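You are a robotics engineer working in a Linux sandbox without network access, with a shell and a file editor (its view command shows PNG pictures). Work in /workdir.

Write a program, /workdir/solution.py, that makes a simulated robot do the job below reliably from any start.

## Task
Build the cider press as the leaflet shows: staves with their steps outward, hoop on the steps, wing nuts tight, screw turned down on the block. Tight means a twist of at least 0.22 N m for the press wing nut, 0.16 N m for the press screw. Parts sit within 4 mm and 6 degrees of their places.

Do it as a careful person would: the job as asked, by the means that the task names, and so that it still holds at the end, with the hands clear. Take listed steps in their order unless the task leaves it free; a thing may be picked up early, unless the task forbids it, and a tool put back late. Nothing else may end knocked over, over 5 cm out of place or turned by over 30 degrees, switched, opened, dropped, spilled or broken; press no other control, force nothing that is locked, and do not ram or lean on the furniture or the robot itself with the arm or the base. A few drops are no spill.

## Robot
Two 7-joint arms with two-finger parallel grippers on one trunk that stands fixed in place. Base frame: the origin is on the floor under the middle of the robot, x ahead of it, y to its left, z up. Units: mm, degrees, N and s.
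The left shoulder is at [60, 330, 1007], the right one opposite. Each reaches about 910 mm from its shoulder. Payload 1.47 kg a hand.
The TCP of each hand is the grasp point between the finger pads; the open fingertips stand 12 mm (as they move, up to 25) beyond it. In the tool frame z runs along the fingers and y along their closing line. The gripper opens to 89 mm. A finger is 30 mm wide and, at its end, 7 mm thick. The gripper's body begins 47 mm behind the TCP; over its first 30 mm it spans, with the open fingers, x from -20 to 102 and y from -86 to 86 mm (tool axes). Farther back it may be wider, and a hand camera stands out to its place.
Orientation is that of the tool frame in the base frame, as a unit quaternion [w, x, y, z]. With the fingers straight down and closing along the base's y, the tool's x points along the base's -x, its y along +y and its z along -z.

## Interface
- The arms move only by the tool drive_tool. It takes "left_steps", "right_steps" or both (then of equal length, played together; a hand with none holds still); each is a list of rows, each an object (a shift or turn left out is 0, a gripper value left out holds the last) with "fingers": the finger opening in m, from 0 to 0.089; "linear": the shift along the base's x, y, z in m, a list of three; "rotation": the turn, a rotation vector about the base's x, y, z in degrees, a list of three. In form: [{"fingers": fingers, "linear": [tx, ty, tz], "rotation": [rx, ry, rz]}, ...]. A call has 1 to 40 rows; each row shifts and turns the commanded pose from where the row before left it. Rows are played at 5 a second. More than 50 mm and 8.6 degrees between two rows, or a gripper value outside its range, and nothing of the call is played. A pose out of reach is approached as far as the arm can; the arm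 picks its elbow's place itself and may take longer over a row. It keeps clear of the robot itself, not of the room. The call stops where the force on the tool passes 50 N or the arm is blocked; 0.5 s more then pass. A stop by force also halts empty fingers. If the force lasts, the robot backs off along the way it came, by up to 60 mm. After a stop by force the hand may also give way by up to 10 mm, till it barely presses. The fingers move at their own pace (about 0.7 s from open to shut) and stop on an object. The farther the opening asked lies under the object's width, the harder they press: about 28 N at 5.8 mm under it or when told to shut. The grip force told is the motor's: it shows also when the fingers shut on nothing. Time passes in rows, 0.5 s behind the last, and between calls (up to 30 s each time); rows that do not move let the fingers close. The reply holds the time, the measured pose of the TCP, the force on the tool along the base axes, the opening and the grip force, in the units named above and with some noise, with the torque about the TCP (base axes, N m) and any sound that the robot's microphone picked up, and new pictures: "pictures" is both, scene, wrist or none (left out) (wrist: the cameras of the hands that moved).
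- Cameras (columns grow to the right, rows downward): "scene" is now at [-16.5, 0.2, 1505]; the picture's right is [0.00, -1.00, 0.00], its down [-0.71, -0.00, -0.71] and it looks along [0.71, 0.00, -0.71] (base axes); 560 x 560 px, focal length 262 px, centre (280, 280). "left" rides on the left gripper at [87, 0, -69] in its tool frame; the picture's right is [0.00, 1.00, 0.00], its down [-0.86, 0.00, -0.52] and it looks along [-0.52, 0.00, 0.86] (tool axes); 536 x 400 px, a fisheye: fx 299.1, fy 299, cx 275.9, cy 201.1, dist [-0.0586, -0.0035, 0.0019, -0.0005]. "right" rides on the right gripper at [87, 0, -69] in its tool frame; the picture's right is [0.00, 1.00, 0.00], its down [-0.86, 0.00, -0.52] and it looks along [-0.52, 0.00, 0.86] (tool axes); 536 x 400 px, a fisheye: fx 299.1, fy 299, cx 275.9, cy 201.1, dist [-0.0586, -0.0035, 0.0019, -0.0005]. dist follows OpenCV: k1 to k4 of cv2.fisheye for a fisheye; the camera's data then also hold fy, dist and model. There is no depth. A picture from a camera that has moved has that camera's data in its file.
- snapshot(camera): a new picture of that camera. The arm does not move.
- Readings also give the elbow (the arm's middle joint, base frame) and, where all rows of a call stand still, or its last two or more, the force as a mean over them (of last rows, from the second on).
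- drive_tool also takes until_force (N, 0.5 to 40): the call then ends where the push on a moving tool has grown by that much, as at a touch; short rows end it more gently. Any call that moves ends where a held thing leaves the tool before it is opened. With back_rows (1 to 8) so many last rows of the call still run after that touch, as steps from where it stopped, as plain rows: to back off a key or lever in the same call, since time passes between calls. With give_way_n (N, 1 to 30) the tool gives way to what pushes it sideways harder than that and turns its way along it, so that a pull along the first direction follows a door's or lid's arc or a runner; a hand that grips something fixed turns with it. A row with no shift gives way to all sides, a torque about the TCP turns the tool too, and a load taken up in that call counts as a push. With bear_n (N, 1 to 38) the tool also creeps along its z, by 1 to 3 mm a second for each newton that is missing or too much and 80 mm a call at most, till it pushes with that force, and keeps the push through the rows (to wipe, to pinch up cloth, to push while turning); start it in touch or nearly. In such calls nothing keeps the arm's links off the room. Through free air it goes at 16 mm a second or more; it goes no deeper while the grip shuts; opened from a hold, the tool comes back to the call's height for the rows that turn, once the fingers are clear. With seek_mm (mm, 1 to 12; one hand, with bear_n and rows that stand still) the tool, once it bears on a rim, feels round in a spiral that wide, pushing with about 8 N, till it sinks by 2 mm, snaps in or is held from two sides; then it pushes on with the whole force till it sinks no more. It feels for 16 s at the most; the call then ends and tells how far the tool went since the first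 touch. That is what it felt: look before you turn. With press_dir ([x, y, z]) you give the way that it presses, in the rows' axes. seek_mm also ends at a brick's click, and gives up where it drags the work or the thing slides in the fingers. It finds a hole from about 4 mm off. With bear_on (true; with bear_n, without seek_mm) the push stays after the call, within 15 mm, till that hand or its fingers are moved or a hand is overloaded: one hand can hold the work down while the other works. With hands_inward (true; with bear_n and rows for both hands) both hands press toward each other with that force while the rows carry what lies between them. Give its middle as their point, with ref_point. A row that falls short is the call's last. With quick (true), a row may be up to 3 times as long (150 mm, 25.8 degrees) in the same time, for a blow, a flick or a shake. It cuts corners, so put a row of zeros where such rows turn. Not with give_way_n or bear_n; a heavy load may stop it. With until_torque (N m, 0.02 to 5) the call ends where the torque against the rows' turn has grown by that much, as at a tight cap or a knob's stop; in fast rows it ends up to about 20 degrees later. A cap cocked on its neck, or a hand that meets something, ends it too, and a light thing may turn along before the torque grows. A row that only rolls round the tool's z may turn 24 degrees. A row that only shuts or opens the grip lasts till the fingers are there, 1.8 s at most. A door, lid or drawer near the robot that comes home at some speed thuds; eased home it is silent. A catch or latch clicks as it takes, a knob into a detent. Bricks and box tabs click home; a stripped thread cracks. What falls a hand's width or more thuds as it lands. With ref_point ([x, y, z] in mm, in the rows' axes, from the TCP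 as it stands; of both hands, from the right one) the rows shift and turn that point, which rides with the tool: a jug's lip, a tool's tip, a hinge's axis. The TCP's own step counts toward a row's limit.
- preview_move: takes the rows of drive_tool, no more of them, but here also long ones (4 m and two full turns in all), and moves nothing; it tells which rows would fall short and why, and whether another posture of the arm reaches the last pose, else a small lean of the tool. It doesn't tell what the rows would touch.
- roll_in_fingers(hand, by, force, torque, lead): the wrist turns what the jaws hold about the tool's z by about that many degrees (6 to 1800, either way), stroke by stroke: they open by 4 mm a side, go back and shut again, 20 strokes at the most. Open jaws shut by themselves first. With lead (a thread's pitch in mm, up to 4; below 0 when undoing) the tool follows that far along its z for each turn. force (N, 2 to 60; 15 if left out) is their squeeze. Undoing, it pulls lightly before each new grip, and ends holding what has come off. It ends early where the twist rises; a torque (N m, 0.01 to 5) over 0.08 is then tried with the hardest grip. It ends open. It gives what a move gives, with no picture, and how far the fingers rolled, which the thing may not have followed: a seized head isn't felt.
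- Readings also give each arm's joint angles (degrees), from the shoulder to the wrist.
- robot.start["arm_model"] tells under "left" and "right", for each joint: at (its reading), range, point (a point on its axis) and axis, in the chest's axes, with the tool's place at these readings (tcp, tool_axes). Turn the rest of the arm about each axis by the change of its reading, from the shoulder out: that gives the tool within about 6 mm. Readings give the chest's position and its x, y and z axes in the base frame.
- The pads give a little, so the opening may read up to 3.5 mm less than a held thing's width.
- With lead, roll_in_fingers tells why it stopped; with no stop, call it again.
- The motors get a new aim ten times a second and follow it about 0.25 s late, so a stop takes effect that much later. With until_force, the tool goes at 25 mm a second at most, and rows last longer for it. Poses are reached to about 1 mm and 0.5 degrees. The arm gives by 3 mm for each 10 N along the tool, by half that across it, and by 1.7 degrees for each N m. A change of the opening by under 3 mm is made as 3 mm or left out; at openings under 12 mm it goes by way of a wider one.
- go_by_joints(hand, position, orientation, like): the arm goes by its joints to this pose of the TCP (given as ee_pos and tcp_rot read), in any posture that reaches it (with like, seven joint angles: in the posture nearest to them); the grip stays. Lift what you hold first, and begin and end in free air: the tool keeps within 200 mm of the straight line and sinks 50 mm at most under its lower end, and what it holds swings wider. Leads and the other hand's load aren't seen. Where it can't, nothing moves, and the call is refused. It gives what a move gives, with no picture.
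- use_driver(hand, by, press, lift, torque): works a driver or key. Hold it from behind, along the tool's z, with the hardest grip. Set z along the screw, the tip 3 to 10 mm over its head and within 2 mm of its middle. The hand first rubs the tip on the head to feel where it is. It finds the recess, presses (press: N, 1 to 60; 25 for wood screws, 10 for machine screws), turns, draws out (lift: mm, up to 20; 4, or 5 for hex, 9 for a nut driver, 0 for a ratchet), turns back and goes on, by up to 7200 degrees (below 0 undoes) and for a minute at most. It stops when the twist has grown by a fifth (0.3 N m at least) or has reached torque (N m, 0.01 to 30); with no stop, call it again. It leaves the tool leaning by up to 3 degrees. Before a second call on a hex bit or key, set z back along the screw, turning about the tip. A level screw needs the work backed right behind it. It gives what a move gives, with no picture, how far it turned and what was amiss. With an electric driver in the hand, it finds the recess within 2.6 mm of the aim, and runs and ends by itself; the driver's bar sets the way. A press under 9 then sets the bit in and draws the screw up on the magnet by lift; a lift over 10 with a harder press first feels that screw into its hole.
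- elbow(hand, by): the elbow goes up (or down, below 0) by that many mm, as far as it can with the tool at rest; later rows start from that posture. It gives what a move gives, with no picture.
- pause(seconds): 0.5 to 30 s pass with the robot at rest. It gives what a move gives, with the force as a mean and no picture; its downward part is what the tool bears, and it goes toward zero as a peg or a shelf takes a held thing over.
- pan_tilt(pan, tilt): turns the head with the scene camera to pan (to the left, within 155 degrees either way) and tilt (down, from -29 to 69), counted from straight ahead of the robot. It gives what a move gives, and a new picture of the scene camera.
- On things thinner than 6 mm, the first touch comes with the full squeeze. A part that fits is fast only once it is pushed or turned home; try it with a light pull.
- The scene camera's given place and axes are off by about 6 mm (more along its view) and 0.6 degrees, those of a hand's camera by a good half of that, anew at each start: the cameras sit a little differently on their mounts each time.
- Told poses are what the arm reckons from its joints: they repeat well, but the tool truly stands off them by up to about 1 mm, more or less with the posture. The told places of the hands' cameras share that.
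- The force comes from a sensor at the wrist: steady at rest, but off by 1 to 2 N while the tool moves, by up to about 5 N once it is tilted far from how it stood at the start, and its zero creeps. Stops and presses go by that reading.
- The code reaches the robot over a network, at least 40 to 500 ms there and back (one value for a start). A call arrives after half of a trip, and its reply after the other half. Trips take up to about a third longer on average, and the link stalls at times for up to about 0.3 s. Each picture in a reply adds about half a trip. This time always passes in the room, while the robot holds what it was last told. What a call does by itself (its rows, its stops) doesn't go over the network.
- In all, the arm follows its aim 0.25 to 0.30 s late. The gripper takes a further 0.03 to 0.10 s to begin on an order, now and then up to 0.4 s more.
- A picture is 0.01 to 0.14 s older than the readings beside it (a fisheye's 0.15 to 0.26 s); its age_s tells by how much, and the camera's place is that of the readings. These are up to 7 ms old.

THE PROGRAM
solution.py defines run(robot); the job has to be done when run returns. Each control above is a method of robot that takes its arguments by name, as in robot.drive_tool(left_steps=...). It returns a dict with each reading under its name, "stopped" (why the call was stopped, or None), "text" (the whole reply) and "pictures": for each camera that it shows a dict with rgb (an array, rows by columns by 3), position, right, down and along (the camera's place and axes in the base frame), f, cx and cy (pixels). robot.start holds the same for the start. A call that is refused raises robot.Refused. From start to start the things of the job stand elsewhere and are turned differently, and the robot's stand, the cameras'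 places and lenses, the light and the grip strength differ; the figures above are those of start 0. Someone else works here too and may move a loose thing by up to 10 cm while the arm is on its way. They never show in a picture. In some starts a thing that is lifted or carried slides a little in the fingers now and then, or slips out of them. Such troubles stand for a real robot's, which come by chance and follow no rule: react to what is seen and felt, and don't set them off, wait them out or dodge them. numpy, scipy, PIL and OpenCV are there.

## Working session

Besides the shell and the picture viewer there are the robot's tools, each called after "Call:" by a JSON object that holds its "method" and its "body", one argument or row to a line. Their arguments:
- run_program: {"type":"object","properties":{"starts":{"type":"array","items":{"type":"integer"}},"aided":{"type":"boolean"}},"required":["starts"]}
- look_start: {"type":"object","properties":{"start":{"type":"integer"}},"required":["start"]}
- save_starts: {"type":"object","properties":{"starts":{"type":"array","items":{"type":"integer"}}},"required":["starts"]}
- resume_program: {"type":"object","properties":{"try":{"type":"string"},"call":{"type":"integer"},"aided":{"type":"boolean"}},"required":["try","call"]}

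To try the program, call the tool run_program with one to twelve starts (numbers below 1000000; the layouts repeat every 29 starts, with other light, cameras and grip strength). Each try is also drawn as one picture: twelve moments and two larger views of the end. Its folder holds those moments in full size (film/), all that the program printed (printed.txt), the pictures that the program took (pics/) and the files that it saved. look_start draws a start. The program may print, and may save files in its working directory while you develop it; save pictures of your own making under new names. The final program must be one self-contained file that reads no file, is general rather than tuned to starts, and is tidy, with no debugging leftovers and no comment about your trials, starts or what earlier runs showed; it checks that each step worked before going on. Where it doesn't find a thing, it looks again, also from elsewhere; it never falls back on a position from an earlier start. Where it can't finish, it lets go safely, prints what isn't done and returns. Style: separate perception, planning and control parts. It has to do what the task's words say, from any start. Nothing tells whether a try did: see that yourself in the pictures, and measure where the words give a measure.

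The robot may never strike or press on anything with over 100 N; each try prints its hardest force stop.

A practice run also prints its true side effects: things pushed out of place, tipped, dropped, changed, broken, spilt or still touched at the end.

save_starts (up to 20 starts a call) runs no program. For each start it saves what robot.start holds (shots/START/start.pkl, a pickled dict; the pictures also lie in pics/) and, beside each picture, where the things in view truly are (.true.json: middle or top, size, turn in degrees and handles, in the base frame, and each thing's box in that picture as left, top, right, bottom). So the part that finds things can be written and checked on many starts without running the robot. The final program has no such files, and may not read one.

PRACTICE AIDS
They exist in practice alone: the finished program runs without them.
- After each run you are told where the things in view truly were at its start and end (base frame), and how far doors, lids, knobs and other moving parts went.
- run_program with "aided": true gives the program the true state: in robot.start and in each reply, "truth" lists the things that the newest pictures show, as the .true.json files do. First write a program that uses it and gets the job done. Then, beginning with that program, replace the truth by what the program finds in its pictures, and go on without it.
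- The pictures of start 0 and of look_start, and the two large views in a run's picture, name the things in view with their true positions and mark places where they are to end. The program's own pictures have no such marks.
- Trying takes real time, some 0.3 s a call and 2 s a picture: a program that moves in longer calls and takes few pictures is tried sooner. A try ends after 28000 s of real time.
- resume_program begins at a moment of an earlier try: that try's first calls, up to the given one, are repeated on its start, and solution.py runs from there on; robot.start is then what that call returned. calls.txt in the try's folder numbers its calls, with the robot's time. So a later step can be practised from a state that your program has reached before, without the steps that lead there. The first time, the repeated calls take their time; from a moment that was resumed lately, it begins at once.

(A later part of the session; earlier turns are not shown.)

```bash
cd /workdir && cat src/i_lookout.py src/k_fork.py src/h_control.py
```

```text
# ======================================================================================
# Control: looking round
# ======================================================================================

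TABLE_HEIGHT = 740.0        # roughly; the pictures give it exactly
TALLEST_PART = 140.0
SUPPLIES = [LEAFLET, FULL_RACK, FULL_RACK, HOOP, BLOCK, BEAM, COLLAR, COLLAR, NUT, NUT, FULL_STAND]

# Views of the left hand as (point, distance, direction, tilt); those of the right are their mirror images.
TABLE_VIEWS = [((640, 400, 0), 390, 10, 31), ((850, 330, 0), 390, 0, 42), ((590, 60, 0), 390, -30, 31)]
PRESS_VIEWS = [((0, -10, TRAY), 345, 15, 60), ((0, -10, TRAY), 340, -25, 45), ((0, -10, TRAY), 380, -60, 55)]


class Lookout:
    """Moves the hands' cameras about and keeps the bench up to date."""

    def __init__(self, rig):
        self.rig = rig

    def poses(self, arm, views, origin, scatter):
        """The tool's poses for a list of views; with a scatter they differ from time to time."""
        for point, distance, direction, tilt in views:
            x, y, turn = self.rig.dice.uniform(-1, 1, 3) * scatter
            target = origin + np.multiply(point, (1, arm.sign, 1)) + (x, y, 0)
            yield view_of(target, distance, arm.sign * direction + turn / 2, tilt)

    def sweep(self, scatter):
        """Pictures from both hands, which stay high over a table of which nothing is known yet."""
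        pictures = []
        for arm in self.rig.arms.values():
            arm.go_home()
            arm.set_fingers(FULL_OPENING)
        for arm in self.rig.arms.values():
            for pose in self.poses(arm, TABLE_VIEWS, TABLE_HEIGHT * UP, scatter):
                arm.slide(pose, 45)
                pictures.append(arm.look())
            arm.slide(arm.home, 45)
        return pictures

    def survey(self, scatter):
        """Finds the press, calibrates the hands' cameras on it and finds the parts."""
        pictures = self.sweep(scatter)
        learn_table_colour(pictures, TABLE_HEIGHT)
        press = find_press(pictures, TABLE_HEIGHT)
        if press is None:
            raise Trouble('the press was not found')
        self.rig.bench = Bench(press, [])
        self.rig.bench.height += TALLEST_PART
        try:
            pictures += self.visit([(side, pose) for side, arm in self.rig.arms.items()
                                    for pose in self.poses(arm, PRESS_VIEWS, press[:3, 3], scatter)])
        finally:
            self.rig.park()
        press = calibrate(pictures, press)
        if press is None:
            raise Trouble('the cameras could not be calibrated')
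        bench = self.rig.bench = Bench(press, SUPPLIES)
        bench.take_stock(pictures, bench.lost)
        bench.palettes = learn_palettes(bench.charts(pictures))

    def visit(self, views):
        """Pictures from those of the (side, pose) views that can be reached."""
        pictures = []
        for side, pose in sorted(views, key=lambda view: self.rig.arms[view[0]].is_home):
            arm = self.rig.arms[side]
            if self.rig.bench.room(whole_hand(round(FULL_OPENING)), pose) > 15 and strain(side, pose) < np.inf:
                with contextlib.suppress(NoWay):
                    self.rig.go(arm, pose, FULL_OPENING)
                    pictures.append(arm.look())
        if not pictures:
            raise Trouble('no view could be reached')
        return pictures

    def look_round(self, scatter):
        bench = self.rig.bench
        rounds = (TABLE_VIEWS, bench.height * UP), (PRESS_VIEWS, bench.press.pose[:3, 3])
        return self.visit([(side, pose) for side, arm in self.rig.arms.items() for views, origin in rounds
                           for pose in self.poses(arm, views, origin, scatter)])

    def seek(self, group, pictures, hunches):
        """Has a close look at the places where a lost part may lie, and tells whether it was found."""
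        bench, shape = self.rig.bench, group[0].shape
        for hunch in hunches:
            middle, close = carry(hunch, shape.middle), []
            with contextlib.suppress(Trouble):
                close = self.visit(close_views(bench, middle, 170 + shape.size, self.rig.dice.uniform(-15, 15)))
            wide = sorted(pictures, key=lambda picture: np.linalg.norm(picture.project(middle) - picture.centre))
            seen = bench.pin_down(close + wide[:max(0, 4 - len(close))], shape, hunch)
            if seen:
                bench.restore(group, seen.pose)
                return True
        return False

    def review(self, scatter):
        """Looks the whole table over, follows what has moved and searches for what is lost."""
        bench, pictures = self.rig.bench, self.look_round(scatter)
        for thing in [thing for thing in bench.things[1:] if thing.shape not in PARTS]:
            bench.check(pictures, bench.group(thing))
        bench.take_stock(pictures, [group for group in bench.lost if group[0].shape not in PARTS])
        for thing in [thing for thing in bench.things if thing.shape in PARTS]:
            bench.check(pictures, [thing])
        for thing in [thing for thing in bench.things if thing.doubtful or thing in bench.strays()]:
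            bench.lose([thing])
        for group in [group for group in bench.lost if group[0].shape in PARTS]:
            if not (bench.on_press(group[0]) and self.seek(group, pictures, [group[0].pose])):
                self.seek(group, pictures, bench.hunches(pictures, group[0])[:3])


# ======================================================================================
# Control: turning nuts and the screw home
# ======================================================================================

class Thread:
    """A part that is turned home with the two fingers as a fork round its wings or bar.

    run: how far it goes down from its seat; tight: the twist that the task asks for, N m.
    The fork's tips stand `level` over the part's underside, `gap` apart, and leave the part's way
    for the stroke back by opening to `wide` and rising by `hop`.
    """

    def __init__(self, pitch, run, tight, level, gap, wide, hop, tilt, ahead):
        self.pitch, self.run, self.tight = pitch, run, tight
        self.level, self.gap, self.wide, self.hop, self.tilt, self.ahead = level, gap, wide, hop, tilt, ahead


THREADS = {NUT: Thread(pitch=1.5, run=9, tight=0.22, level=9.5, gap=21, wide=52, hop=0, tilt=16, ahead=1),
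           SCREW: Thread(pitch=2.5, run=14, tight=0.16, level=84, gap=29, wide=89, hop=21, tilt=26, ahead=4)}


class Fork:
    """Turns one part that sits at the start of its thread, half a turn at a stroke."""
    FIRST, LAST = -80.0, 100.0      # the roll of the hand at the ends of a stroke
    CLEAR = 40.0                    # so far up the fork is free of the part

    def __init__(self, rig, thing, place):
        self.rig, self.thing, self.thread = rig, thing, THREADS[thing.shape]
        self.axis, self.end = place[:3, 3] * (1, 1, 0), place[2, 3] - self.thread.run
        self.arm = rig.arms['left' if self.axis[1] > rig.bench.press.pose[1, 3] + 50 else 'right']
        self.direction = bearing(self.arm.side, self.axis)

    @property
    def level(self):
        return self.thing.pose[2, 3]

    def pose(self, roll, rise=0.0):
        thread = self.thread
        height = max(self.level, self.end) + thread.level + rise
        point = self.axis + height * UP + thread.ahead * toward(self.direction)
        return moved(aimed(self.direction, thread.tilt) @ spin(z=roll) @ shift(z=-fingertip(thread.gap)), point)

    @property
    def roll(self):
        return 10 + wrap(heading(inverse(self.pose(10)) @ self.arm.pose))

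    def roll_to(self, stop, step, **options):
        """Rolls the hand, and tells whether it got there; a part that runs on ahead of the fork does not stop it."""
        for _ in range(8):
            count = int(abs(stop - self.roll) / step) + 1
            turn = self.arm.pose[:3, 2] * (stop - self.roll) / count
            if self.arm.play([{'rotation': turn.tolist()}] * count, **options):
                return True
            if 'left the tool' not in self.arm.reply['stopped']:
                break
        return False

    def twist(self):
        """The torque on the tool about the thread."""
        self.arm.rest()
        lever = (self.arm.pose[:3, 3] - self.axis) / 1000
        return self.arm.read('wrist_torque')[2] + np.cross(lever, self.arm.read('contact_force'))[2]

    def sight(self):
        """Looks how the part is turned, and whether it is about as far down as the strokes should have brought it."""
        picture, thing = self.arm.look(), self.thing
        guesses = [shift(*self.axis[:2], level) @ spin(z=turn) for turn in range(0, 180, 20)
                   for level in np.linspace(self.end, self.end + self.thread.run, 3)]
        blockers = self.rig.bench.blockers(thing)
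        seen = max((Sighting([picture], thing.shape, guess, (0.5, 0.5, 1.5, 0.1, 0.1, 6), blockers)
                    for guess in guesses), key=lambda seen: seen.quality)
        if seen.quality < SURE and not seen.sharp:
            raise Trouble(f'the {KINDS[thing.shape].name} is not on its thread')
        level = np.clip(max(self.level, self.end), seen.pose[2, 3] - 3, seen.pose[2, 3] + 3)
        thing.pose = shift(*self.axis[:2], level) @ spin(z=heading(seen.pose))

    def stroke(self, idle):
        """Turns the part as far as the wrist goes; tells whether it ran freely."""
        start = self.roll
        for _ in range(3):
            free = self.roll_to(self.LAST, 7, until_torque=0.12)
            if free or self.twist() - idle > 0.07:
                break
        turn = self.roll - start
        self.thing.pose = self.thing.pose @ shift(z=-turn / 360 * self.thread.pitch) @ spin(z=-turn)
        return free

    def run_down(self):
        """Strokes till the part no longer runs freely; gives the twist reading of the idle hand."""
        arm, thread = self.arm, self.thread
        for _ in range(int(2 * thread.run / thread.pitch) + 8):
            arm.slide(self.pose(self.roll), 8)
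            arm.set_fingers(thread.gap)
            idle = self.twist()
            if not self.stroke(idle):
                break
            self.release(thread.hop)
            self.roll_to(self.FIRST, 23)
        return idle

    def release(self, rise):
        self.arm.set_fingers(self.thread.wide)
        if rise:
            self.arm.slide(self.pose(self.roll, rise), 8)

    def tighten(self, idle):
        """Turns on in small steps to well over the twist asked for; gives the twist that was reached."""
        most = self.twist()
        for _ in range(30):
            if most - idle > 2.2 * self.thread.tight or self.roll > self.LAST + 35:
                break
            if not self.roll_to(self.roll + 2, 3) or abs(self.arm.opening - self.thread.gap) > 12:
                break
            most = max(most, self.twist())
        self.roll_to(self.roll - 10, 3)
        self.release(self.thread.hop)
        return most - self.twist()

    def screw_home(self):
        """Tells whether the part ended tight and all the way down."""
        self.rig.go(self.arm, self.pose(10, self.CLEAR), self.thread.wide)
        self.sight()
        self.rig.go(self.arm, self.pose(10 + wrap(self.direction - heading(self.thing.pose) - 10, 180), self.CLEAR))
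        twist = self.tighten(self.run_down())
        self.release(self.CLEAR)
        self.sight()
        return twist > 1.6 * self.thread.tight and self.level < self.end + 3


# ======================================================================================
# Control: the arms
# ======================================================================================

HOME_JOINTS = [0, -10, 0, 90, 0, 100, 0]
SLIDE = 12.0        # so far a load may have slid down in the fingers unseen


class Dropped(Trouble):
    """The held thing left the fingers."""


class NoWay(Trouble):
    """There is no free way to a pose."""


class Arm:
    def __init__(self, robot, side):
        self.robot, self.side = robot, side
        self.sign = 1 if side == 'left' else -1
        self.home = shift(480, 400 * self.sign, 1100) @ aimed(0, 20)
        self.mount, self.camera_places = Mount(), []
        self.load = self.grip = None        # the thing in the fingers, and how it was taken
        self.held = self.taken = None       # its pose in the tool frame: as last seen, and as last known for sure
        self.note(robot.start)

    def note(self, reply):
        self.reply = reply
        w, x, y, z = self.read('tcp_rot')
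        self.pose = shift(*self.read('ee_pos'))
        self.pose[:3, :3] = Rotation.from_quat([x, y, z, w]).as_matrix()
        if self.load:
            self.load.pose = self.pose @ self.held

    def call(self, control, **arguments):
        try:
            return getattr(self.robot, control)(**arguments)
        except self.robot.Refused as refusal:
            raise Trouble(f'the robot refused {control}: {refusal}') from refusal

    def read(self, name):
        return np.array(self.reply[f'{self.side}_{name}'], float)

    @property
    def opening(self):
        return float(self.read('grip_width'))

    @property
    def state(self):
        return state_of(self.side, self.pose, self.sign * self.read('joint angles')[6])

    @property
    def is_home(self):
        return np.linalg.norm(self.pose[:3, 3] - self.home[:3, 3]) < 10

    def body(self):
        """The hand with its load and the room for that to slide, in the tool frame."""
        hand = whole_hand(round(self.opening))
        if not self.load:
            return hand
        slid = moved(self.held, -SLIDE * self.pose[2, :3])
        return Shape(*hand.pieces, *self.load.shape.placed(self.held), *self.load.shape.placed(slid))

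    def rows(self, poses):
        poses = [self.pose, *poses]
        return [{'linear': ((b[:3, 3] - a[:3, 3]) / 1000).tolist(), 'rotation': turn_between(a, b).tolist()}
                for a, b in zip(poses, poses[1:])]

    def play(self, rows, look=False, **options):
        """Plays rows, and tells whether they ran to their end."""
        for k in range(0, len(rows), 40):
            wish = {'pictures': 'wrist'} if look and k + 40 >= len(rows) else {}
            self.note(self.call('drive_tool', **{f'{self.side}_steps': rows[k:k + 40]}, **wish, **options))
            stopped = self.reply['stopped'] or ''
            if self.load and ('left the tool' in stopped or self.opening < min(self.grip.width / 3, 2)):
                raise Dropped(f'the {KINDS[self.load.shape].name} slipped out of the fingers')
            if stopped:
                return False
        return True

    def reaches(self, poses):
        try:
            return 'every row is in reach' in self.call('preview_move', **{f'{self.side}_steps': self.rows(poses)})
        except Trouble:
            return False

    def follow(self, poses):
        """Moves through free air."""
        if not self.play(self.rows(poses)):
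            raise Trouble(f'the {self.side} arm was held up on its way')
        goal = poses[-1]
        if np.linalg.norm(self.pose[:3, 3] - goal[:3, 3]) > 6 or np.linalg.norm(turn_between(self.pose, goal)) > 3:
            raise Trouble(f'the {self.side} arm fell short')

    def line(self, goal, step):
        count = int(max(np.linalg.norm(goal[:3, 3] - self.pose[:3, 3]) / step,
                        np.linalg.norm(turn_between(self.pose, goal)) / min(step / 2, 8))) + 1
        return [blend(self.pose, goal, (k + 1) / count) for k in range(count)]

    def slide(self, goal, step=12.0):
        """A short, straight move."""
        self.follow(self.line(goal, step))

    def feel(self, goal, force=5.0, step=4.0):
        """A slow, straight move that ends at a touch; tells whether the way was free."""
        return self.play(self.rows(self.line(goal, step)), until_force=force)

    def raised(self, most):
        """The pose drawn up by so much, or by less where the arm cannot stretch that far."""
        poses = [withdrawn(self.pose, rise) if not self.load else moved(self.pose, rise * UP)
                 for rise in np.linspace(most, most / 2, 4)]
        return next((pose for pose in poses if stretch(self.side, pose) < FULL_STRETCH), poses[-1])

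    def set_fingers(self, opening):
        self.play([{'fingers': min(opening, FULL_OPENING) / 1000}])

    def rest(self):
        """Stands still for a moment, which gives steady readings of force and torque."""
        self.play([{}] * 2)

    def go_home(self):
        """Takes up the home pose, if possible by the joints, which also gives the elbow its best place."""
        x, y, z, w = Rotation.from_matrix(self.home[:3, :3]).as_quat().tolist()
        try:
            self.note(self.call('go_by_joints', hand=self.side, position=self.home[:3, 3].tolist(),
                                orientation=[w, x, y, z], like=HOME_JOINTS))
        except Trouble:
            self.slide(self.home, 45)

    def look(self):
        """A picture by the hand's camera, taken at rest."""
        self.play([{}] * 2, look=True)
        picture = Picture(self.reply['pictures'][self.side], self.mount, self.opening)
        if self.mount.table is None:
            self.camera_places.append(inverse(self.pose) @ picture.told)
            places = np.array(self.camera_places)
            self.mount.told = shift(*places[:, :3, 3].mean(0))
            self.mount.told[:3, :3] = Rotation.from_matrix(places[:, :3, :3]).mean().as_matrix()
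        self.pose = picture.tool
        return picture


class Rig:
    """Both arms and the bench that they share; one arm waits at home while the other works."""

    def __init__(self, robot):
        self.arms = {side: Arm(robot, side) for side in SHOULDERS}
        self.bench = None
        self.dice = np.random.default_rng(0)

    def route(self, arm, goal):
        """Takes a hand and its load to a pose by a free way; a load keeps back from the table's edge."""
        for limit in ((WELL_IN, 0.7), (WELL_IN, 0), (560, 0), (480, 0)) if arm.load else ((520, 0), (450, 0), (400, 0)):
            router = Router(self.bench, arm.side, arm.body(), [arm.load], arm.state, state_of(arm.side, goal), *limit)
            way = router.way(self.dice)
            if way and arm.reaches(waypoints(way)):
                return arm.follow(router.poses(way))
        raise NoWay(f'the {arm.side} arm has no free way')

    def go(self, arm, goal, opening=None):
        self.park(but=arm)
        if opening is not None and abs(opening - arm.opening) > 2:
            arm.set_fingers(opening)
        self.route(arm, goal)

    def park(self, but=None):
        for arm in self.arms.values():
            if arm is not but and not arm.is_home:
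                self.route(arm, arm.home)
                arm.go_home()
```

```bash
cd /workdir && cat dev/dbg.py && ls runs | tail -12 && ls runs/031_start32 | head -30 && ls runs/031_start32 | wc -l && cat dev/g.sh dev/l.sh
```

```text
# ---------------- development wrapper ----------------
import pickle, time, traceback, base64, zlib
np.set_printoptions(suppress=True, precision=1, linewidth=200)
NAMES = {v: k for k, v in list(globals().items()) if isinstance(v, Shape)}
LOG = open('log.txt', 'w'); T0 = time.time(); ST = {'n': 0, 't': 0, 'pic': 0, 'k': 0}
def log(*a): print('%4d %5.0f' % (ST['n'], ST['t']), *a, file=LOG, flush=True)
class Proxy:
    def __init__(s, r): s.r = r; s.start = r.start; s.Refused = r.Refused
    def __getattr__(s, name):
        f = getattr(s.r, name)
        def g(**k):
            ST['n'] += 1; out = f(**k); ST['t'] = out.get('time', ST['t']); ST['truth'] = out.get('truth') or ST.get('truth'); ST.setdefault('alltruth', []).append(out.get('truth')) if out.get('truth') else 0
            extra = [l for l in out['text'].split('\n') if not l.startswith(('left_', 'right_', 'time', 'chest', 'head', 'every row', 'truth', 'left joints', 'right joints'))]
            if name == 'drive_tool' and (extra or 'until_force' in k or ST.get('fork')):
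                h = 'left' if 'left_steps' in k else 'right'
                log('    >', h[0], np.array(out[h + '_ee_pos']), 'F', out[h + '_contact_force'], 'M', out[h + '_wrist_torque'], 'w', out[h + '_grip_width'], [e[:12] + e[28:75] if e.startswith('stopped') else e[:120] for e in extra])
            elif extra: log('    >', name, [e[:200] for e in extra])
            return out
        return g
def six(P, Q): return np.r_[P[:3, 3] - Q[:3, 3], turn_between(Q, P)]
def overlay(picture, shape, pose, blockers, name):
    o = Outline(picture, shape, pose, picture.hand() + blockers); L = inverse(picture.pose) @ pose
    im = cv2.resize(picture.raw[:, :, ::-1], None, fx=2, fy=2, interpolation=cv2.INTER_CUBIC)
    if len(o.points) > 3:
        o.match(L, 2); good = (np.abs(o.misses(L)) < .9) & (o.strength > .3)
        for p, g in zip(o.project(L)[0], good): cv2.circle(im, tuple(int(v) for v in np.rint(((p + .5) * 2 - .5) * 8)), 7, (255, 255, 0) if g else (255, 0, 255), -1, cv2.LINE_AA, 3)
    cv2.imwrite(name + '.jpg', im)
_pi = Picture.__init__
def pi(s, data, *a):
    _pi(s, data, *a); s.raw = np.asarray(data['rgb']); s.data = data; s.n = ST['n']
Picture.__init__ = pi
_sd = Picture.steadied
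def sd(s, o, *more):
    p = _sd(s, o, *more); p.other = o.data; return p
Picture.steadied = sd
def truth_of(arm):
    ts = ST.get('truth') or []; ts = ts['things'] if isinstance(ts, dict) else ts; m = arm.load.middle
    t = min(ts, key=lambda t: np.linalg.norm(m - t.get('centre', [0, 0, 0])), default=None)
    return ('est-true', m - t['centre'], 'tilt %.1f/%s' % (lean(arm.load.pose), t.get('tilt'))) if t and 'centre' in t and np.linalg.norm(m - t['centre']) < 40 else ()
_si = Sighting.__init__
def si(s, pictures, shape, guess, spread, blockers, axes=None):
    _si(s, pictures, shape, guess, spread, blockers, axes); d = six(s.pose, guess); A = np.eye(3) if axes is None else axes[:3, :3]; d = np.r_[d[:3] @ A, d[3:] @ A]
    if ST.get("quiet"): return
    if True: log('   see', NAMES.get(shape, '?'), len(pictures), 'd', d, 's%.2f a%.2f n%d' % (s.support, s.agreement, s.count), *(('at', carry(s.pose, shape.middle), 'lean%.0f' % lean(s.pose)) if len(pictures) > 1 else ()))
    if len(pictures) == 1 and not OPT.get('lean'):
        p = pictures[0]; ST['k'] += 1; name = 'o%04d_%s_%d' % (p.n, NAMES.get(shape, 'x'), ST['k'])
        if shape is PRESS and s.support > .5: return
        overlay(p, shape, s.pose, blockers, name)
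        pickle.dump(dict(data=p.data, other=getattr(p, 'other', None), pieces=None if shape in NAMES else [(type(q).__name__, vars(q)) for q in shape.pieces], opening=p.opening, mount=vars(p.mount), shape=NAMES.get(shape), guess=guess, spread=spread, blockers=[(NAMES.get(a), b) for a, b in blockers], axes=axes, pose=s.pose), open(name + '.pkl', 'wb'))
Sighting.__init__ = si
def wrapm(cls, name, before=None, after=None):
    f = getattr(cls, name)
    def g(s, *a, **k):
        if before: log(name, *before(s, *a))
        try: out = f(s, *a, **k)
        except Trouble as e: log('!!', name, repr(e)); raise
        if after: log(' ' + name, '->', *after(s, out, *a))
        return out
    setattr(cls, name, g)
def desc(m):
    a, z = m.thing.pose @ m.grip.pose, m.seat.pose @ m.grip.pose
    return (m.kind.name, m.side, m.thing.middle, 'lean%.0f' % lean(m.thing.pose), 'to', m.seat.pose[:3, 3], 'e%d h%.0f>%.0f tilt%.0f>%.0f w%d drop%.0f st%.0f/%.0f' % (m.seat.entry, state_of(m.side, a)[3], state_of(m.side, z)[3], np.degrees(np.arcsin(a[2, 0])), np.degrees(np.arcsin(z[2, 0])), m.grip.width, m.drop, stretch(m.side, a), stretch(m.side, moved(z, (m.seat.entry + HOVER) * UP))), 'real %.0f' % (time.time() - T0))
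wrapm(Handler, 'take', lambda s, m: desc(m), lambda s, o, m: ('w', s.rig.arms[m.side].opening, 'q', s.rig.arms[m.side].read('joint angles').round()))
wrapm(Handler, 'check_load', None, lambda s, o, arm, *a: ('held', (inverse(arm.grip.pose) - arm.held)[:3, 3], *truth_of(arm)))
wrapm(Handler, 'enter', None, lambda s, o, arm, m, seat, *a: (o, 'h%.1f' % s.height(arm, seat)))
wrapm(Handler, 'lower', None, lambda s, o, arm, m, seat, *a: ('h%.1f' % s.height(arm, seat),))
wrapm(Handler, 'set_down', None, lambda s, o, m: (six(m.thing.pose, m.seat.pose),))
wrapm(Handler, 'put_away', lambda s, *a: ())
wrapm(Handler, 'can_make', None, lambda s, o, m: (o,) if o or isinstance(m, Push) else (o, *desc(m)))
wrapm(Handler, 'push', lambda s, p: (p.side, p.thing.middle, state_of(p.side, p.start).round(), state_of(p.side, p.end).round()))
wrapm(Fork, 'screw_home', None, lambda s, o, *a: (o,))
_ti = Fork.tighten
def ti(s, idle):
    ST['fork'] = 1; log('   idle %.2f roll %.0f' % (idle, s.roll))
    try: return _ti(s, idle)
    finally: ST['fork'] = 0
Fork.tighten = ti
wrapm(Fork, 'tighten', None, lambda s, o, *a: ('%.3f' % o,))
_sg = Fork.sight
def sg(s):
    ST['quiet'] = 1
    before = s.level
    try: _sg(s)
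    finally: ST['quiet'] = 0
    log(' sight level %.1f > %.1f (end %.1f) heading %.0f' % (before, s.level, s.end, heading(s.thing.pose)))
Fork.sight = sg
wrapm(Bench, 'lose', lambda s, g: (NAMES[g[0].shape], g[0].middle))
wrapm(Bench, 'restore', lambda s, g, p: (NAMES[g[0].shape], carry(p, g[0].shape.middle), 'lean%.0f' % lean(p)))
def pack(b): return dict(things=[(NAMES[t.shape], t.pose, t.fitted, b.things.index(t.holder) if t.holder else None) for t in b.things], lost=[[(NAMES[t.shape], t.pose) for t in g] for g in b.lost], palettes={NAMES.get(k): np.float16(v * 100) for k, v in b.palettes.items()})
def dump(name, **d): open(name, 'wb').write(zlib.compress(pickle.dumps(d)))
def keep(name):
    f = getattr(Bench, name)
    def g(b, pictures, what, *a):
        shape = getattr(what, 'shape', what); t = time.time(); ST['k'] += 1; base = 'r%04d_%s_%s_%d' % (ST['n'], name, NAMES[shape], ST['k'])
        dump(base + '.pkl', bench=pack(b), shape=NAMES[shape], args=a or (what.pose,), truth=ST.get('alltruth'), pics=[dict(data=p.data, opening=p.opening, mount=vars(p.mount)) for p in pictures])
        ST['quiet'] = 1; out = f(b, pictures, what, *a); ST['quiet'] = 0; log(' ' + name, NAMES[shape], [carry(p, shape.middle).round() for p in out[:4]] if name == 'hunches' else out and (carry(out.pose, shape.middle), 'lean%.0f s%.2f q%.2f' % (lean(out.pose), out.support, out.quality)), '%.0fs' % (time.time() - t))
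        if name == 'pin_down' and out:
            for k, p in enumerate(pictures): overlay(p, shape, out.pose, b.blockers(), base + '_%d' % k)
        return out
    setattr(Bench, name, g)
keep('hunches'); keep('pin_down')
def save(job): dump('state%04d.pkl' % ST['n'], n=ST['n'], bench=pack(job.rig.bench), tight=[s.tight for s in job.steps], mounts={h: vars(a.mount) for h, a in job.rig.arms.items()})
_adv = Job.advance
def adv(s, step):
    k = ST['step'] = OPT.get('only', range(20))[s.steps.index(step)]; save(s); log('== step', k, NAMES[step.shape], 'real %.0f' % (time.time() - T0))
    if k >= OPT.get('last', 99): raise SystemExit
    cnt = ST.setdefault('cnt', collections.Counter()); cnt[k] += 1
    if step.thing and OPT.get('nofork'): step.tight = True; return
    if cnt[k] > OPT.get('skip', 99):
        ST.setdefault('notes', []).append('SKIP%d' % k); log('== SKIP'); step.thing = Thing(step.shape, step.place); step.thing.fitted = step.tight = True; return
    return _adv(s, step)
Job.advance = adv
_rev = Job.review
def rev(s, *a):
    if OPT.get('nofork') and all(x.done for x in s.steps): return
    if not any(x.load for x in s.rig.arms.values()): save(s)
    log('== review', 'real %.0f' % (time.time() - T0)); ST['alltruth'] = []; _rev(s, *a); log(' reviewed; lost', [NAMES[g[0].shape] for g in s.rig.bench.lost])
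Job.review = rev
_note = Job.note
def note(s, t): log('!! TROUBLE', repr(t)); ST.setdefault('notes', []).append('%s:%s' % (ST.get('step'), str(t)[4:34])); _note(s, t)
Job.note = note
_print = print
def print(*a, **k):
    if 'file' in k or not str(a[0]).startswith('setback'): _print(*a, **k)
if 'only' in OPT: LEAFLET_STEPS = [LEAFLET_STEPS[k] for k in OPT['only']]
MOST_TRIES = OPT.get('tries', MOST_TRIES)
_fol = Arm.follow
def fol(s, poses):
    k = OPT.get('drop', {}).get(ST.get('step'))
    if k is not None and s.load and np.linalg.norm(poses[-1][:2, 3] - s.pose[:2, 3]) > 60:
        del OPT['drop'][ST['step']]; rows = s.rows(poses); k = min(k, len(rows) - 4); rows = rows[:k + 3]; rows[k]['fingers'] = (s.grip.width + 9) / 1000
        s.play(rows[-40:]); log('   injected drop'); raise Dropped('the injected drop')
    if s.load and len(poses) > 5: log('   carry', *[(p @ s.held)[:3, 3].round() for p in poses[::max(1, len(poses) // 5)]])
    return _fol(s, poses)
Arm.follow = fol
def unpack(d):
    G = globals(); b = Bench(d['things'][0][1], [])
    for n, p, f, h in d['things'][1:]: t = Thing(G[n], p); t.fitted = f; b.things.append(t)
    for t, (n, p, f, h) in zip(b.things, d['things']): t.holder = h and b.things[h]
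    for g in d['lost']:
        ts = [Thing(G[n], p) for n, p in g]; b.lost.append(ts)
        for t in ts[1:]: t.holder = ts[0]
    b.palettes = {k and G[k]: np.float64(v) / 100 for k, v in d['palettes'].items()}
    return b
_run = run
def run(robot):
    if 'state' in OPT:
        st = pickle.loads(zlib.decompress(base64.b64decode(OPT['state']))); ST['n'] = st['n']
        def survey(lk, scatter):
            lk.rig.bench = unpack(st['bench'])
            for h, a in lk.rig.arms.items(): vars(a.mount).update(st['mounts'][h])
        Lookout.survey = survey; _beg = Job.begin
        def beg(job, *a):
            _beg(job, *a); b = job.rig.bench
            for t in b.things: t.fitted = False
            for s_, t in zip(job.steps, st['tight']): s_.update(b); s_.tight = t
            if b.lost or OPT.get('review'): raise Trouble('the resumed state')
        Job.begin = beg
    try: _run(Proxy(robot))
    except SystemExit: print('stopped')
    except Exception as e: traceback.print_exc(file=LOG); print('step', ST.get('step'), repr(e)[:200])
    print(ST.get('notes', [])[:12]); log('real %.0f' % (time.time() - T0)); LOG.close()
import faulthandler
faulthandler.dump_traceback_later(OPT.get('wall', 4200), exit=True, file=open('hang.txt', 'w'))
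030_start7
030_start9
031_start31
031_start32
031_start33
031_start38
031_start39
031_start40
031_start42
031_start43
031_start44
031_start45
calls.txt
film
film.png
hang.txt
log.txt
pics
printed.txt
r0621_hunches_COLLAR_1.pkl
r0639_pin_down_COLLAR_2.pkl
r0639_pin_down_COLLAR_2_0.jpg
r0639_pin_down_COLLAR_2_1.jpg
r0639_pin_down_COLLAR_2_2.jpg
r0639_pin_down_COLLAR_2_3.jpg
r0639_pin_down_COLLAR_2_4.jpg
r0688_hunches_COLLAR_3.pkl
r0706_pin_down_COLLAR_4.pkl
r0706_pin_down_COLLAR_4_0.jpg
r0706_pin_down_COLLAR_4_1.jpg
r0706_pin_down_COLLAR_4_2.jpg
r0706_pin_down_COLLAR_4_3.jpg
r0706_pin_down_COLLAR_4_4.jpg
r0724_pin_down_STAVE_5.pkl
r0724_pin_down_STAVE_5_0.jpg
r0724_pin_down_STAVE_5_1.jpg
r0724_pin_down_STAVE_5_2.jpg
r0724_pin_down_STAVE_5_3.jpg
r0724_pin_down_STAVE_5_4.jpg
r0781_pin_down_STAVE_6.pkl
r0781_pin_down_STAVE_6_0.jpg
r0781_pin_down_STAVE_6_1.jpg
73
#!/bin/bash
# g.sh run pattern : filtered log
grep -E "${2:-==|!!|take |hunches|pin_down|lose|restore|set_down|put_away|reviewed}" /workdir/runs/$1/log.txt | grep -v 'take ->' | sed -e 's/  */ /g' -e 's/\[ /[/g' -e 's/^ //' -e 's/array//g' | cut -c1-${W:-170}
#!/bin/bash
# l.sh run from [to] : log lines by call number
awk -v a=$2 -v b=${3:-99999} '$1>=a && $1<=b' /workdir/runs/$1/log.txt | sed -e 's/ err \[.*//' -e 's/  */ /g' -e 's/\[ /[/g' -e 's/ \[\]$//' -e 's/^ //' | cut -c1-${W:-170}
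```

```bash
cd /workdir && cat src/c_camera.py && sed -n 1,80p src/e_search.py
```

```text
# ======================================================================================
# Perception: pictures, and fitting a shape's edges to them
# ======================================================================================

GAMMA = 2.2
WORK_AREA = ((492, 1010), (-600, 600))      # the stretch of x and y that the arms can work in


class Mount:
    """What is learnt about one camera: its error of place and its colour cast."""

    def __init__(self):
        self.told = np.eye(4)       # the camera in the tool frame, as the robot tells it
        self.error = np.eye(4)      # the true camera in the frame of the told one
        self.table = None           # the table's tints


class Picture:
    """One picture with its lens and its place."""

    def __init__(self, data, mount, opening=None):
        self.light = cv2.GaussianBlur((np.asarray(data['rgb'], np.float32) / 255) ** GAMMA, (0, 0), 0.6)
        self.lights = [self.light]
        self.mount, self.opening = mount, opening
        self.told = shift(*data['position'])
        axes = np.column_stack([data['right'], data['down'], data['along']])
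        self.told[:3, :3] = Rotation.from_matrix(axes).as_matrix()
        self.focal = np.array([data['f'], data.get('fy', data['f'])])
        self.centre = np.array([data['cx'], data['cy']])
        self.fisheye = data.get('dist') if data.get('model') == 'fisheye' else None
        self.size = np.array(self.light.shape[1::-1])
        self._colours = None

    @property
    def pose(self):
        return self.told @ self.mount.error

    @property
    def tool(self):
        return self.told @ inverse(self.mount.told)

    def steadied(self, *others):
        """The picture with only those edges that others have at the same pixels: what rides with the hand."""
        picture = copy.copy(self)
        picture.lights = [self.light] + [other.light for other in others]
        return picture

    def lens(self, points):
        """Pixels of points that are given in the camera's frame."""
        if self.fisheye is None:
            return points[..., :2] / np.maximum(points[..., 2:], 1) * self.focal + self.centre
        off = np.hypot(points[..., 0], points[..., 1]) + 1e-9
        angle = np.minimum(np.arctan2(off, points[..., 2]), 1.5)
        bent = angle * np.polyval([*self.fisheye[::-1], 1], angle ** 2)
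        return points[..., :2] * (bent / off)[..., None] * self.focal + self.centre

    def project(self, points):
        return self.lens(carry(inverse(self.pose), points))

    def rays(self, pixels):
        """Unit rays through pixels, in the camera's frame."""
        flat = (pixels - self.centre) / self.focal
        bent = np.linalg.norm(flat, axis=-1, keepdims=True) + 1e-9
        angle = np.arctan(bent) if self.fisheye is None else bent
        for _ in range(0 if self.fisheye is None else 6):
            angle = bent / np.polyval([*self.fisheye[::-1], 1], angle ** 2)
        return np.concatenate([flat / bent * np.sin(angle), np.cos(angle)], -1)

    def shows(self, pixels, border=4):
        inside = ((pixels > border) & (pixels < self.size - 1 - border)).all(-1)
        return inside if self.fisheye is None else inside & (np.linalg.norm(pixels - self.size / 2, axis=-1) < 285)

    def hand(self):
        """The camera's own gripper, as a (shape, pose) in the way of its view."""
        return [] if self.opening is None else [(gripper(self.opening), self.tool)]

    def tints(self):
        """Per pixel: the log ratios of red and blue to green, and the log brightness."""
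        logs = np.log(self.light + 0.004) / GAMMA
        return np.dstack([logs[..., 0] - logs[..., 1], logs[..., 2] - logs[..., 1], logs.mean(-1)])

    def free(self, blockers=()):
        """Per pixel: 1 where neither the hand nor one of the blockers covers the view."""
        pace = 4
        grid = np.stack(np.meshgrid(*[np.arange(0.0, n + pace, pace) for n in self.size]), -1)
        rays = self.rays(grid).reshape(-1, 3)
        free = self.shows(grid, -2 * pace).ravel()
        for shape, pose in [*self.hand(), *blockers]:
            back = inverse(pose) @ self.pose
            free[free] = np.isinf(shape.hit(back[:3, 3], rays[free] @ back[:3, :3].T)[0])
        free = cv2.erode(free.reshape(grid.shape[:2]).astype(np.float32), np.ones((3, 3)))
        return np.kron(free, np.ones((pace, pace), np.float32))[pace // 2:, pace // 2:][:self.size[1], :self.size[0]]

    def colours(self):
        """How much each pixel looks like each stuff, from 0 to 1."""
        if self._colours is None:
            red, blue, bright = np.moveaxis(self.tints() - self.mount.table, -1, 0)
            table = ramp(np.hypot(red, 0.7 * blue), 0.1, 0.05)
            around = [cv2.resize(cv2.GaussianBlur(cv2.resize(a, None, fx=0.25, fy=0.25, interpolation=cv2.INTER_AREA),
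                                                  (0, 0), 10), tuple(self.size))
                      for a in ((table + 1e-3) * bright, table + 1e-3)]
            bright = bright - around[0] / around[1]
            painted = ramp(red + 1.3 * blue, 0.3, 0.5) * ramp(red, 0.35, 0.55)
            warm = ramp(red, 0.1, 0.2) * ramp(blue - 0.15 * red, -0.07, -0.2) * (1 - painted)
            plain = (1 - warm) * (1 - painted)
            grey = np.clip(red + blue, 0, 0.4)
            dark = np.maximum(ramp(0.8 * grey - bright, 0.6, 0.9), ramp(grey, 0.1, 0.2) * ramp(bright, 0.1, -0.1))
            steel = np.maximum(ramp(bright + 0.7 * grey, 0.3, 0.5), 0.7 * ramp(grey, 0.1, 0.2))
            self._colours = {'table': table, 'print': 1 - table, 'wood': warm, 'brass': warm, 'red': painted,
                             'dark': plain * dark, 'steel': plain * steel}
        return self._colours


def ramp(value, none, full):
    return np.clip((value - none) / (full - none), 0, 1)


def sample(image, pixels):
    pixels = pixels.astype(np.float32)
    return cv2.remap(image, pixels[..., 0], pixels[..., 1], cv2.INTER_LINEAR, borderMode=cv2.BORDER_REPLICATE)


class Outline:
    """The edges of a shape that one picture should show, and where they are found in it."""
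    PACE = 0.5

    def __init__(self, picture, shape, pose, blockers=(), spacing=2.5):
        self.picture = picture
        local = inverse(picture.pose) @ pose
        eye = inverse(local)[:3, 3]
        points, along = shape.edges(eye, spacing * np.linalg.norm(eye - shape.middle) / picture.focal[0])
        self.points, self.along = points, along
        pixels, normal, length = self.project(local)
        far = np.linalg.norm(points - eye, axis=1)
        rays = picture.rays(np.vstack([pixels + k * normal for k in (0, -0.7, 0.7, -2.5, 2.5)]))
        count = len(points)
        depth, stuff = (a.reshape(3, count) for a in shape.hit(eye, rays[:3 * count] @ local[:3, :3]))
        depth = np.minimum(depth, 1e5)
        crease = np.abs(depth[1] + depth[2] - 2 * far) > 0.25 * far / picture.focal[0]
        crease = depth[1:].max(0) == 1e5 if shape.plain else crease | (stuff[1] != stuff[2])
        keep = (depth[0] > far - 0.5) & crease & picture.shows(pixels)
        share = np.minimum(length * far / picture.focal[0], 1)      # an edge seen end on counts for less
        keep &= np.diff(np.floor(np.cumsum(share)), prepend=0) > 0
        for other, other_pose in blockers:
            back = inverse(other_pose) @ picture.pose
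            hidden = other.hit(back[:3, 3], rays[3 * count:] @ back[:3, :3].T)[0].reshape(2, count)
            keep &= hidden.min(0) > far - 6
        self.points, self.along = points[keep], along[keep]
        self.found = self.normal = np.zeros((keep.sum(), 2))
        self.strength = np.zeros(keep.sum())

    def project(self, local):
        """Pixels, edge normals and pixels per mm of edge, for a pose in the camera's frame."""
        pixels = self.picture.lens(carry(local, self.points))
        run = (self.picture.lens(carry(local, self.points + 0.1 * self.along)) - pixels) / 0.1
        length = np.linalg.norm(run, axis=1) + 1e-9
        return pixels, run[:, ::-1] * [1, -1] / length[:, None], length

    def scan(self, local, reach):
        """Colour contrast along each edge normal, out to `reach` pixels either way."""
        self.found, self.normal, _ = self.project(local)
        steps = np.arange(-reach - 0.5, reach + 0.51, self.PACE)
        lines = self.found[:, None] + steps[:, None] * self.normal[:, None]
        run = self.normal[:, None, ::-1] * [1, -1]
        contrasts = []
        for image in self.picture.lights:
            light = sum(sample(image, lines + k * run) for k in (-1, 0, 1)) / 3
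            slope = np.linalg.norm(light[:, 2:] - light[:, :-2], axis=-1)
            contrasts.append(slope * 100 / GAMMA / (light.mean((1, 2))[:, None] + 0.15 ** GAMMA * 2))
        return np.min(contrasts, axis=0)

    def match(self, local, reach):
        """Moves each edge point onto the clearest edge near it."""
        slope = self.scan(local, reach)
        steps = np.arange(-reach, reach + 0.01, self.PACE)[1:-1]
        before, here, after = slope[:, :-2], slope[:, 1:-1], slope[:, 2:]
        peak = (here > before) & (here >= after)
        best = (peak * np.sqrt(here) * np.exp(-1.5 * (steps / reach) ** 2)).argmax(1)
        before, here, after, peak = (a[np.arange(len(best)), best] for a in (before, here, after, peak))
        fine = np.clip((before - after) / np.minimum(2 * (before - 2 * here + after), -1e-6), -1, 1)
        self.found = self.found + (steps[best] + self.PACE * fine)[:, None] * self.normal
        self.strength = peak * np.clip((here - 3) / 9, 0, 1)

    def misses(self, local):
        return ((self.picture.lens(carry(local, self.points)) - self.found) * self.normal).sum(1)


class Fit:
    """Finds the numbers x for which outlines lie best on their pictures' edges.

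    place(x) gives each outline's pose in its camera's frame, and spread is how far from 0
    each number is expected to lie.
    """

    def __init__(self, outlines, place, spread):
        self.used = [k for k, outline in enumerate(outlines) if len(outline.points) > 3]
        self.outlines, self.place = outlines, place
        self.spread = np.array(spread, float)
        self.x = np.zeros(len(spread))
        self.support = self.count = 0

    def each(self, x):
        poses = self.place(x)
        return [(self.outlines[k], poses[k]) for k in self.used]

    def misses(self, x):
        return np.concatenate([outline.misses(pose) for outline, pose in self.each(x)])

    def slopes(self):
        here = self.misses(self.x)
        return here, np.column_stack([(self.misses(self.x + 0.01 * unit) - here) / 0.01
                                      for unit in np.eye(len(self.x))])

    def search(self, reach=14):
        """Tries many values within the spread for the one with most contrast under the edges."""
        if self.used:
            contrast = np.vstack([outline.scan(pose, reach) for outline, pose in self.each(self.x)])
            contrast = np.sqrt(np.minimum(contrast, 30))
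            slopes = self.slopes()[1]
            some = np.arange(0, len(slopes), 1 + len(slopes) // 400)
            dice, best = np.random.default_rng(0), np.zeros(len(self.x))
            for share in (1.0, 0.3):
                tries = np.vstack([best, best + dice.normal(size=(2500, len(best))) * self.spread * share])
                at = np.rint((tries @ slopes[some].T + reach) / Outline.PACE).astype(int)
                score = contrast[some, np.clip(at, 0, contrast.shape[1] - 1)].mean(1)
                best = tries[(score - 0.02 * ((tries / self.spread) ** 2).sum(1)).argmax()]
            self.x = self.x + best
        return self

    def settle(self, reaches=(3, 2.5, 2, 2), scales=(2.0, 1.0, 0.6, 0.6)):
        """Least squares in which misses beyond the scales count little; a reach of 0 keeps the edges matched before."""
        for reach in reaches if self.used else ():
            for outline, pose in self.each(self.x) if reach else ():
                outline.match(pose, reach)
            strength = np.concatenate([self.outlines[k].strength for k in self.used])
            misses, slopes = self.slopes()
            step = np.zeros(len(self.x))
            for scale in scales:
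                weight = strength / (1 + ((misses + slopes @ step) / scale) ** 2)
                normal = slopes.T @ (slopes * weight[:, None]) + np.diag(self.spread ** -2)
                step = -np.linalg.solve(normal, slopes.T @ (weight * misses) + self.x / self.spread ** 2)
            self.x = self.x + step
            self.count = len(strength)
            self.support = np.mean(strength * (np.abs(misses + slopes @ step) < 0.9))
        return self


# ======================================================================================
# Perception: finding things
# ======================================================================================

SURE = 0.2                          # least quality of a sighting that is believed
SHARP = 0.38                        # least share of its edges that a thing shows
SHINY = {NUT: 0.35, SCREW: 0.3}     # the same for bright steel, which mirrors the table


def agreement(pictures, shape, pose, blockers):
    """How well the pictures show the shape's colours where it would be, from 0 to 1."""
    points = carry(pose, shape.skin(round(2 + shape.size / 12)))
    values = [np.zeros(1)]
    for picture in pictures:
        pixels, eye = picture.project(points), picture.pose[:3, 3]
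        rays = (points - eye) / np.linalg.norm(points - eye, axis=1, keepdims=True)
        hits = [other.hit(carry(inverse(at), eye), rays @ at[:3, :3])
                for other, at in [(shape, pose), *picture.hand(), *blockers]]
        depth, stuff = hits[0]
        shown = picture.shows(pixels) & (depth <= np.min([hit[0] for hit in hits], axis=0))
        values += [sample(image, pixels[None])[0][shown & (stuff == name)] for name, image in picture.colours().items()]
    return np.concatenate(values).mean()


class Sighting:
    """A shape's pose, improved from a guess by fitting its edges to pictures.

    The spread tells how far off the guess may be: three shifts and three turns in the frame `axes`,
    or else along the base axes through the shape's middle.
    """

    def __init__(self, pictures, shape, guess, spread, blockers, axes=None):
        axes = shift(*carry(guess, shape.middle)) if axes is None else axes
        spread, self.pose = np.array(spread, float), guess
        backs = [inverse(picture.pose) @ axes for picture in pictures]
        near = min(np.linalg.norm(back[:3, 3]) for back in backs)
        reach = np.clip(2.5 * 300 / near * (spread[:3].max() + np.radians(spread[3:].max()) * shape.size), 4, 40)
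        for first in (True, False):
            start = inverse(axes) @ self.pose
            outlines = [Outline(picture, shape, self.pose, [*picture.hand(), *blockers]) for picture in pictures]
            fit = Fit(outlines, lambda x: [back @ small_move(x) @ start for back in backs], spread)
            fit.search(round(reach)).settle() if first else fit.settle((2, 2))
            self.pose = axes @ small_move(fit.x) @ start
        self.support, self.count = fit.support, fit.count
        self.agreement = agreement(pictures, shape, self.pose, blockers)
        self.quality = self.support * self.agreement * min(1, self.count / 20)
        self.sharp = self.quality > SURE / 2 and self.support > SHINY.get(shape, SHARP)


def probes(shape, rest, cell):
    """Points that tell a resting shape from what is round it: rows of x, y, z and weight for each stuff."""
    half = np.ceil((shape.size + np.linalg.norm(carry(rest, shape.middle)[:2])) / cell) + 6
    side = np.arange(-half, half + 1) * cell
    spots = np.stack(np.meshgrid(side, side, [0.0]), -1).reshape(-1, 3)
    sky = 1e5 * UP
    depth, stuff = shape.hit(carry(inverse(rest), sky), (spots - sky) / sky[2] @ rest[:3, :3])
    inside = np.isfinite(depth)
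    storey = max(10, 4 * cell)
    spots[inside, 2] = storey * np.round((sky[2] - depth[inside]) / storey)
    away, nearest = distance_transform_edt(~inside.reshape(len(side), -1), return_indices=True)
    spots[:, 2] = spots[:, 2].reshape(away.shape)[tuple(nearest)].ravel()
    band = (away.ravel() > 1) & (away.ravel() < 4.5)
    names = [name for name in sorted(set(stuff[inside]) - {None})]
    share = {name: np.mean(stuff[inside] == name) for name in names}
    found = {name: np.column_stack([spots, (stuff == name) / inside.sum()])[inside & (stuff == name)] for name in names}
    main = max(share, key=share.get)
    found[main] = np.vstack([found[main], np.column_stack([spots, band / -band.sum()])[band]])
    return found


def overhead(pictures, masks, grid, stuff):
    """How much each of the points in a grid looks like a stuff; near and steep views count most."""
    total, weights = 0.0, 1e-3
    for picture, mask in zip(pictures, masks):
        pixels, line = picture.project(grid), picture.pose[:3, 3] - grid
        weight = sample(mask, pixels) * picture.shows(pixels) * (300 * line[..., 2] / (line ** 2).sum(-1)) ** 4
        total, weights = total + weight * sample(picture.colours()[stuff], pixels), weights + weight
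    return np.float32(total / weights)
```

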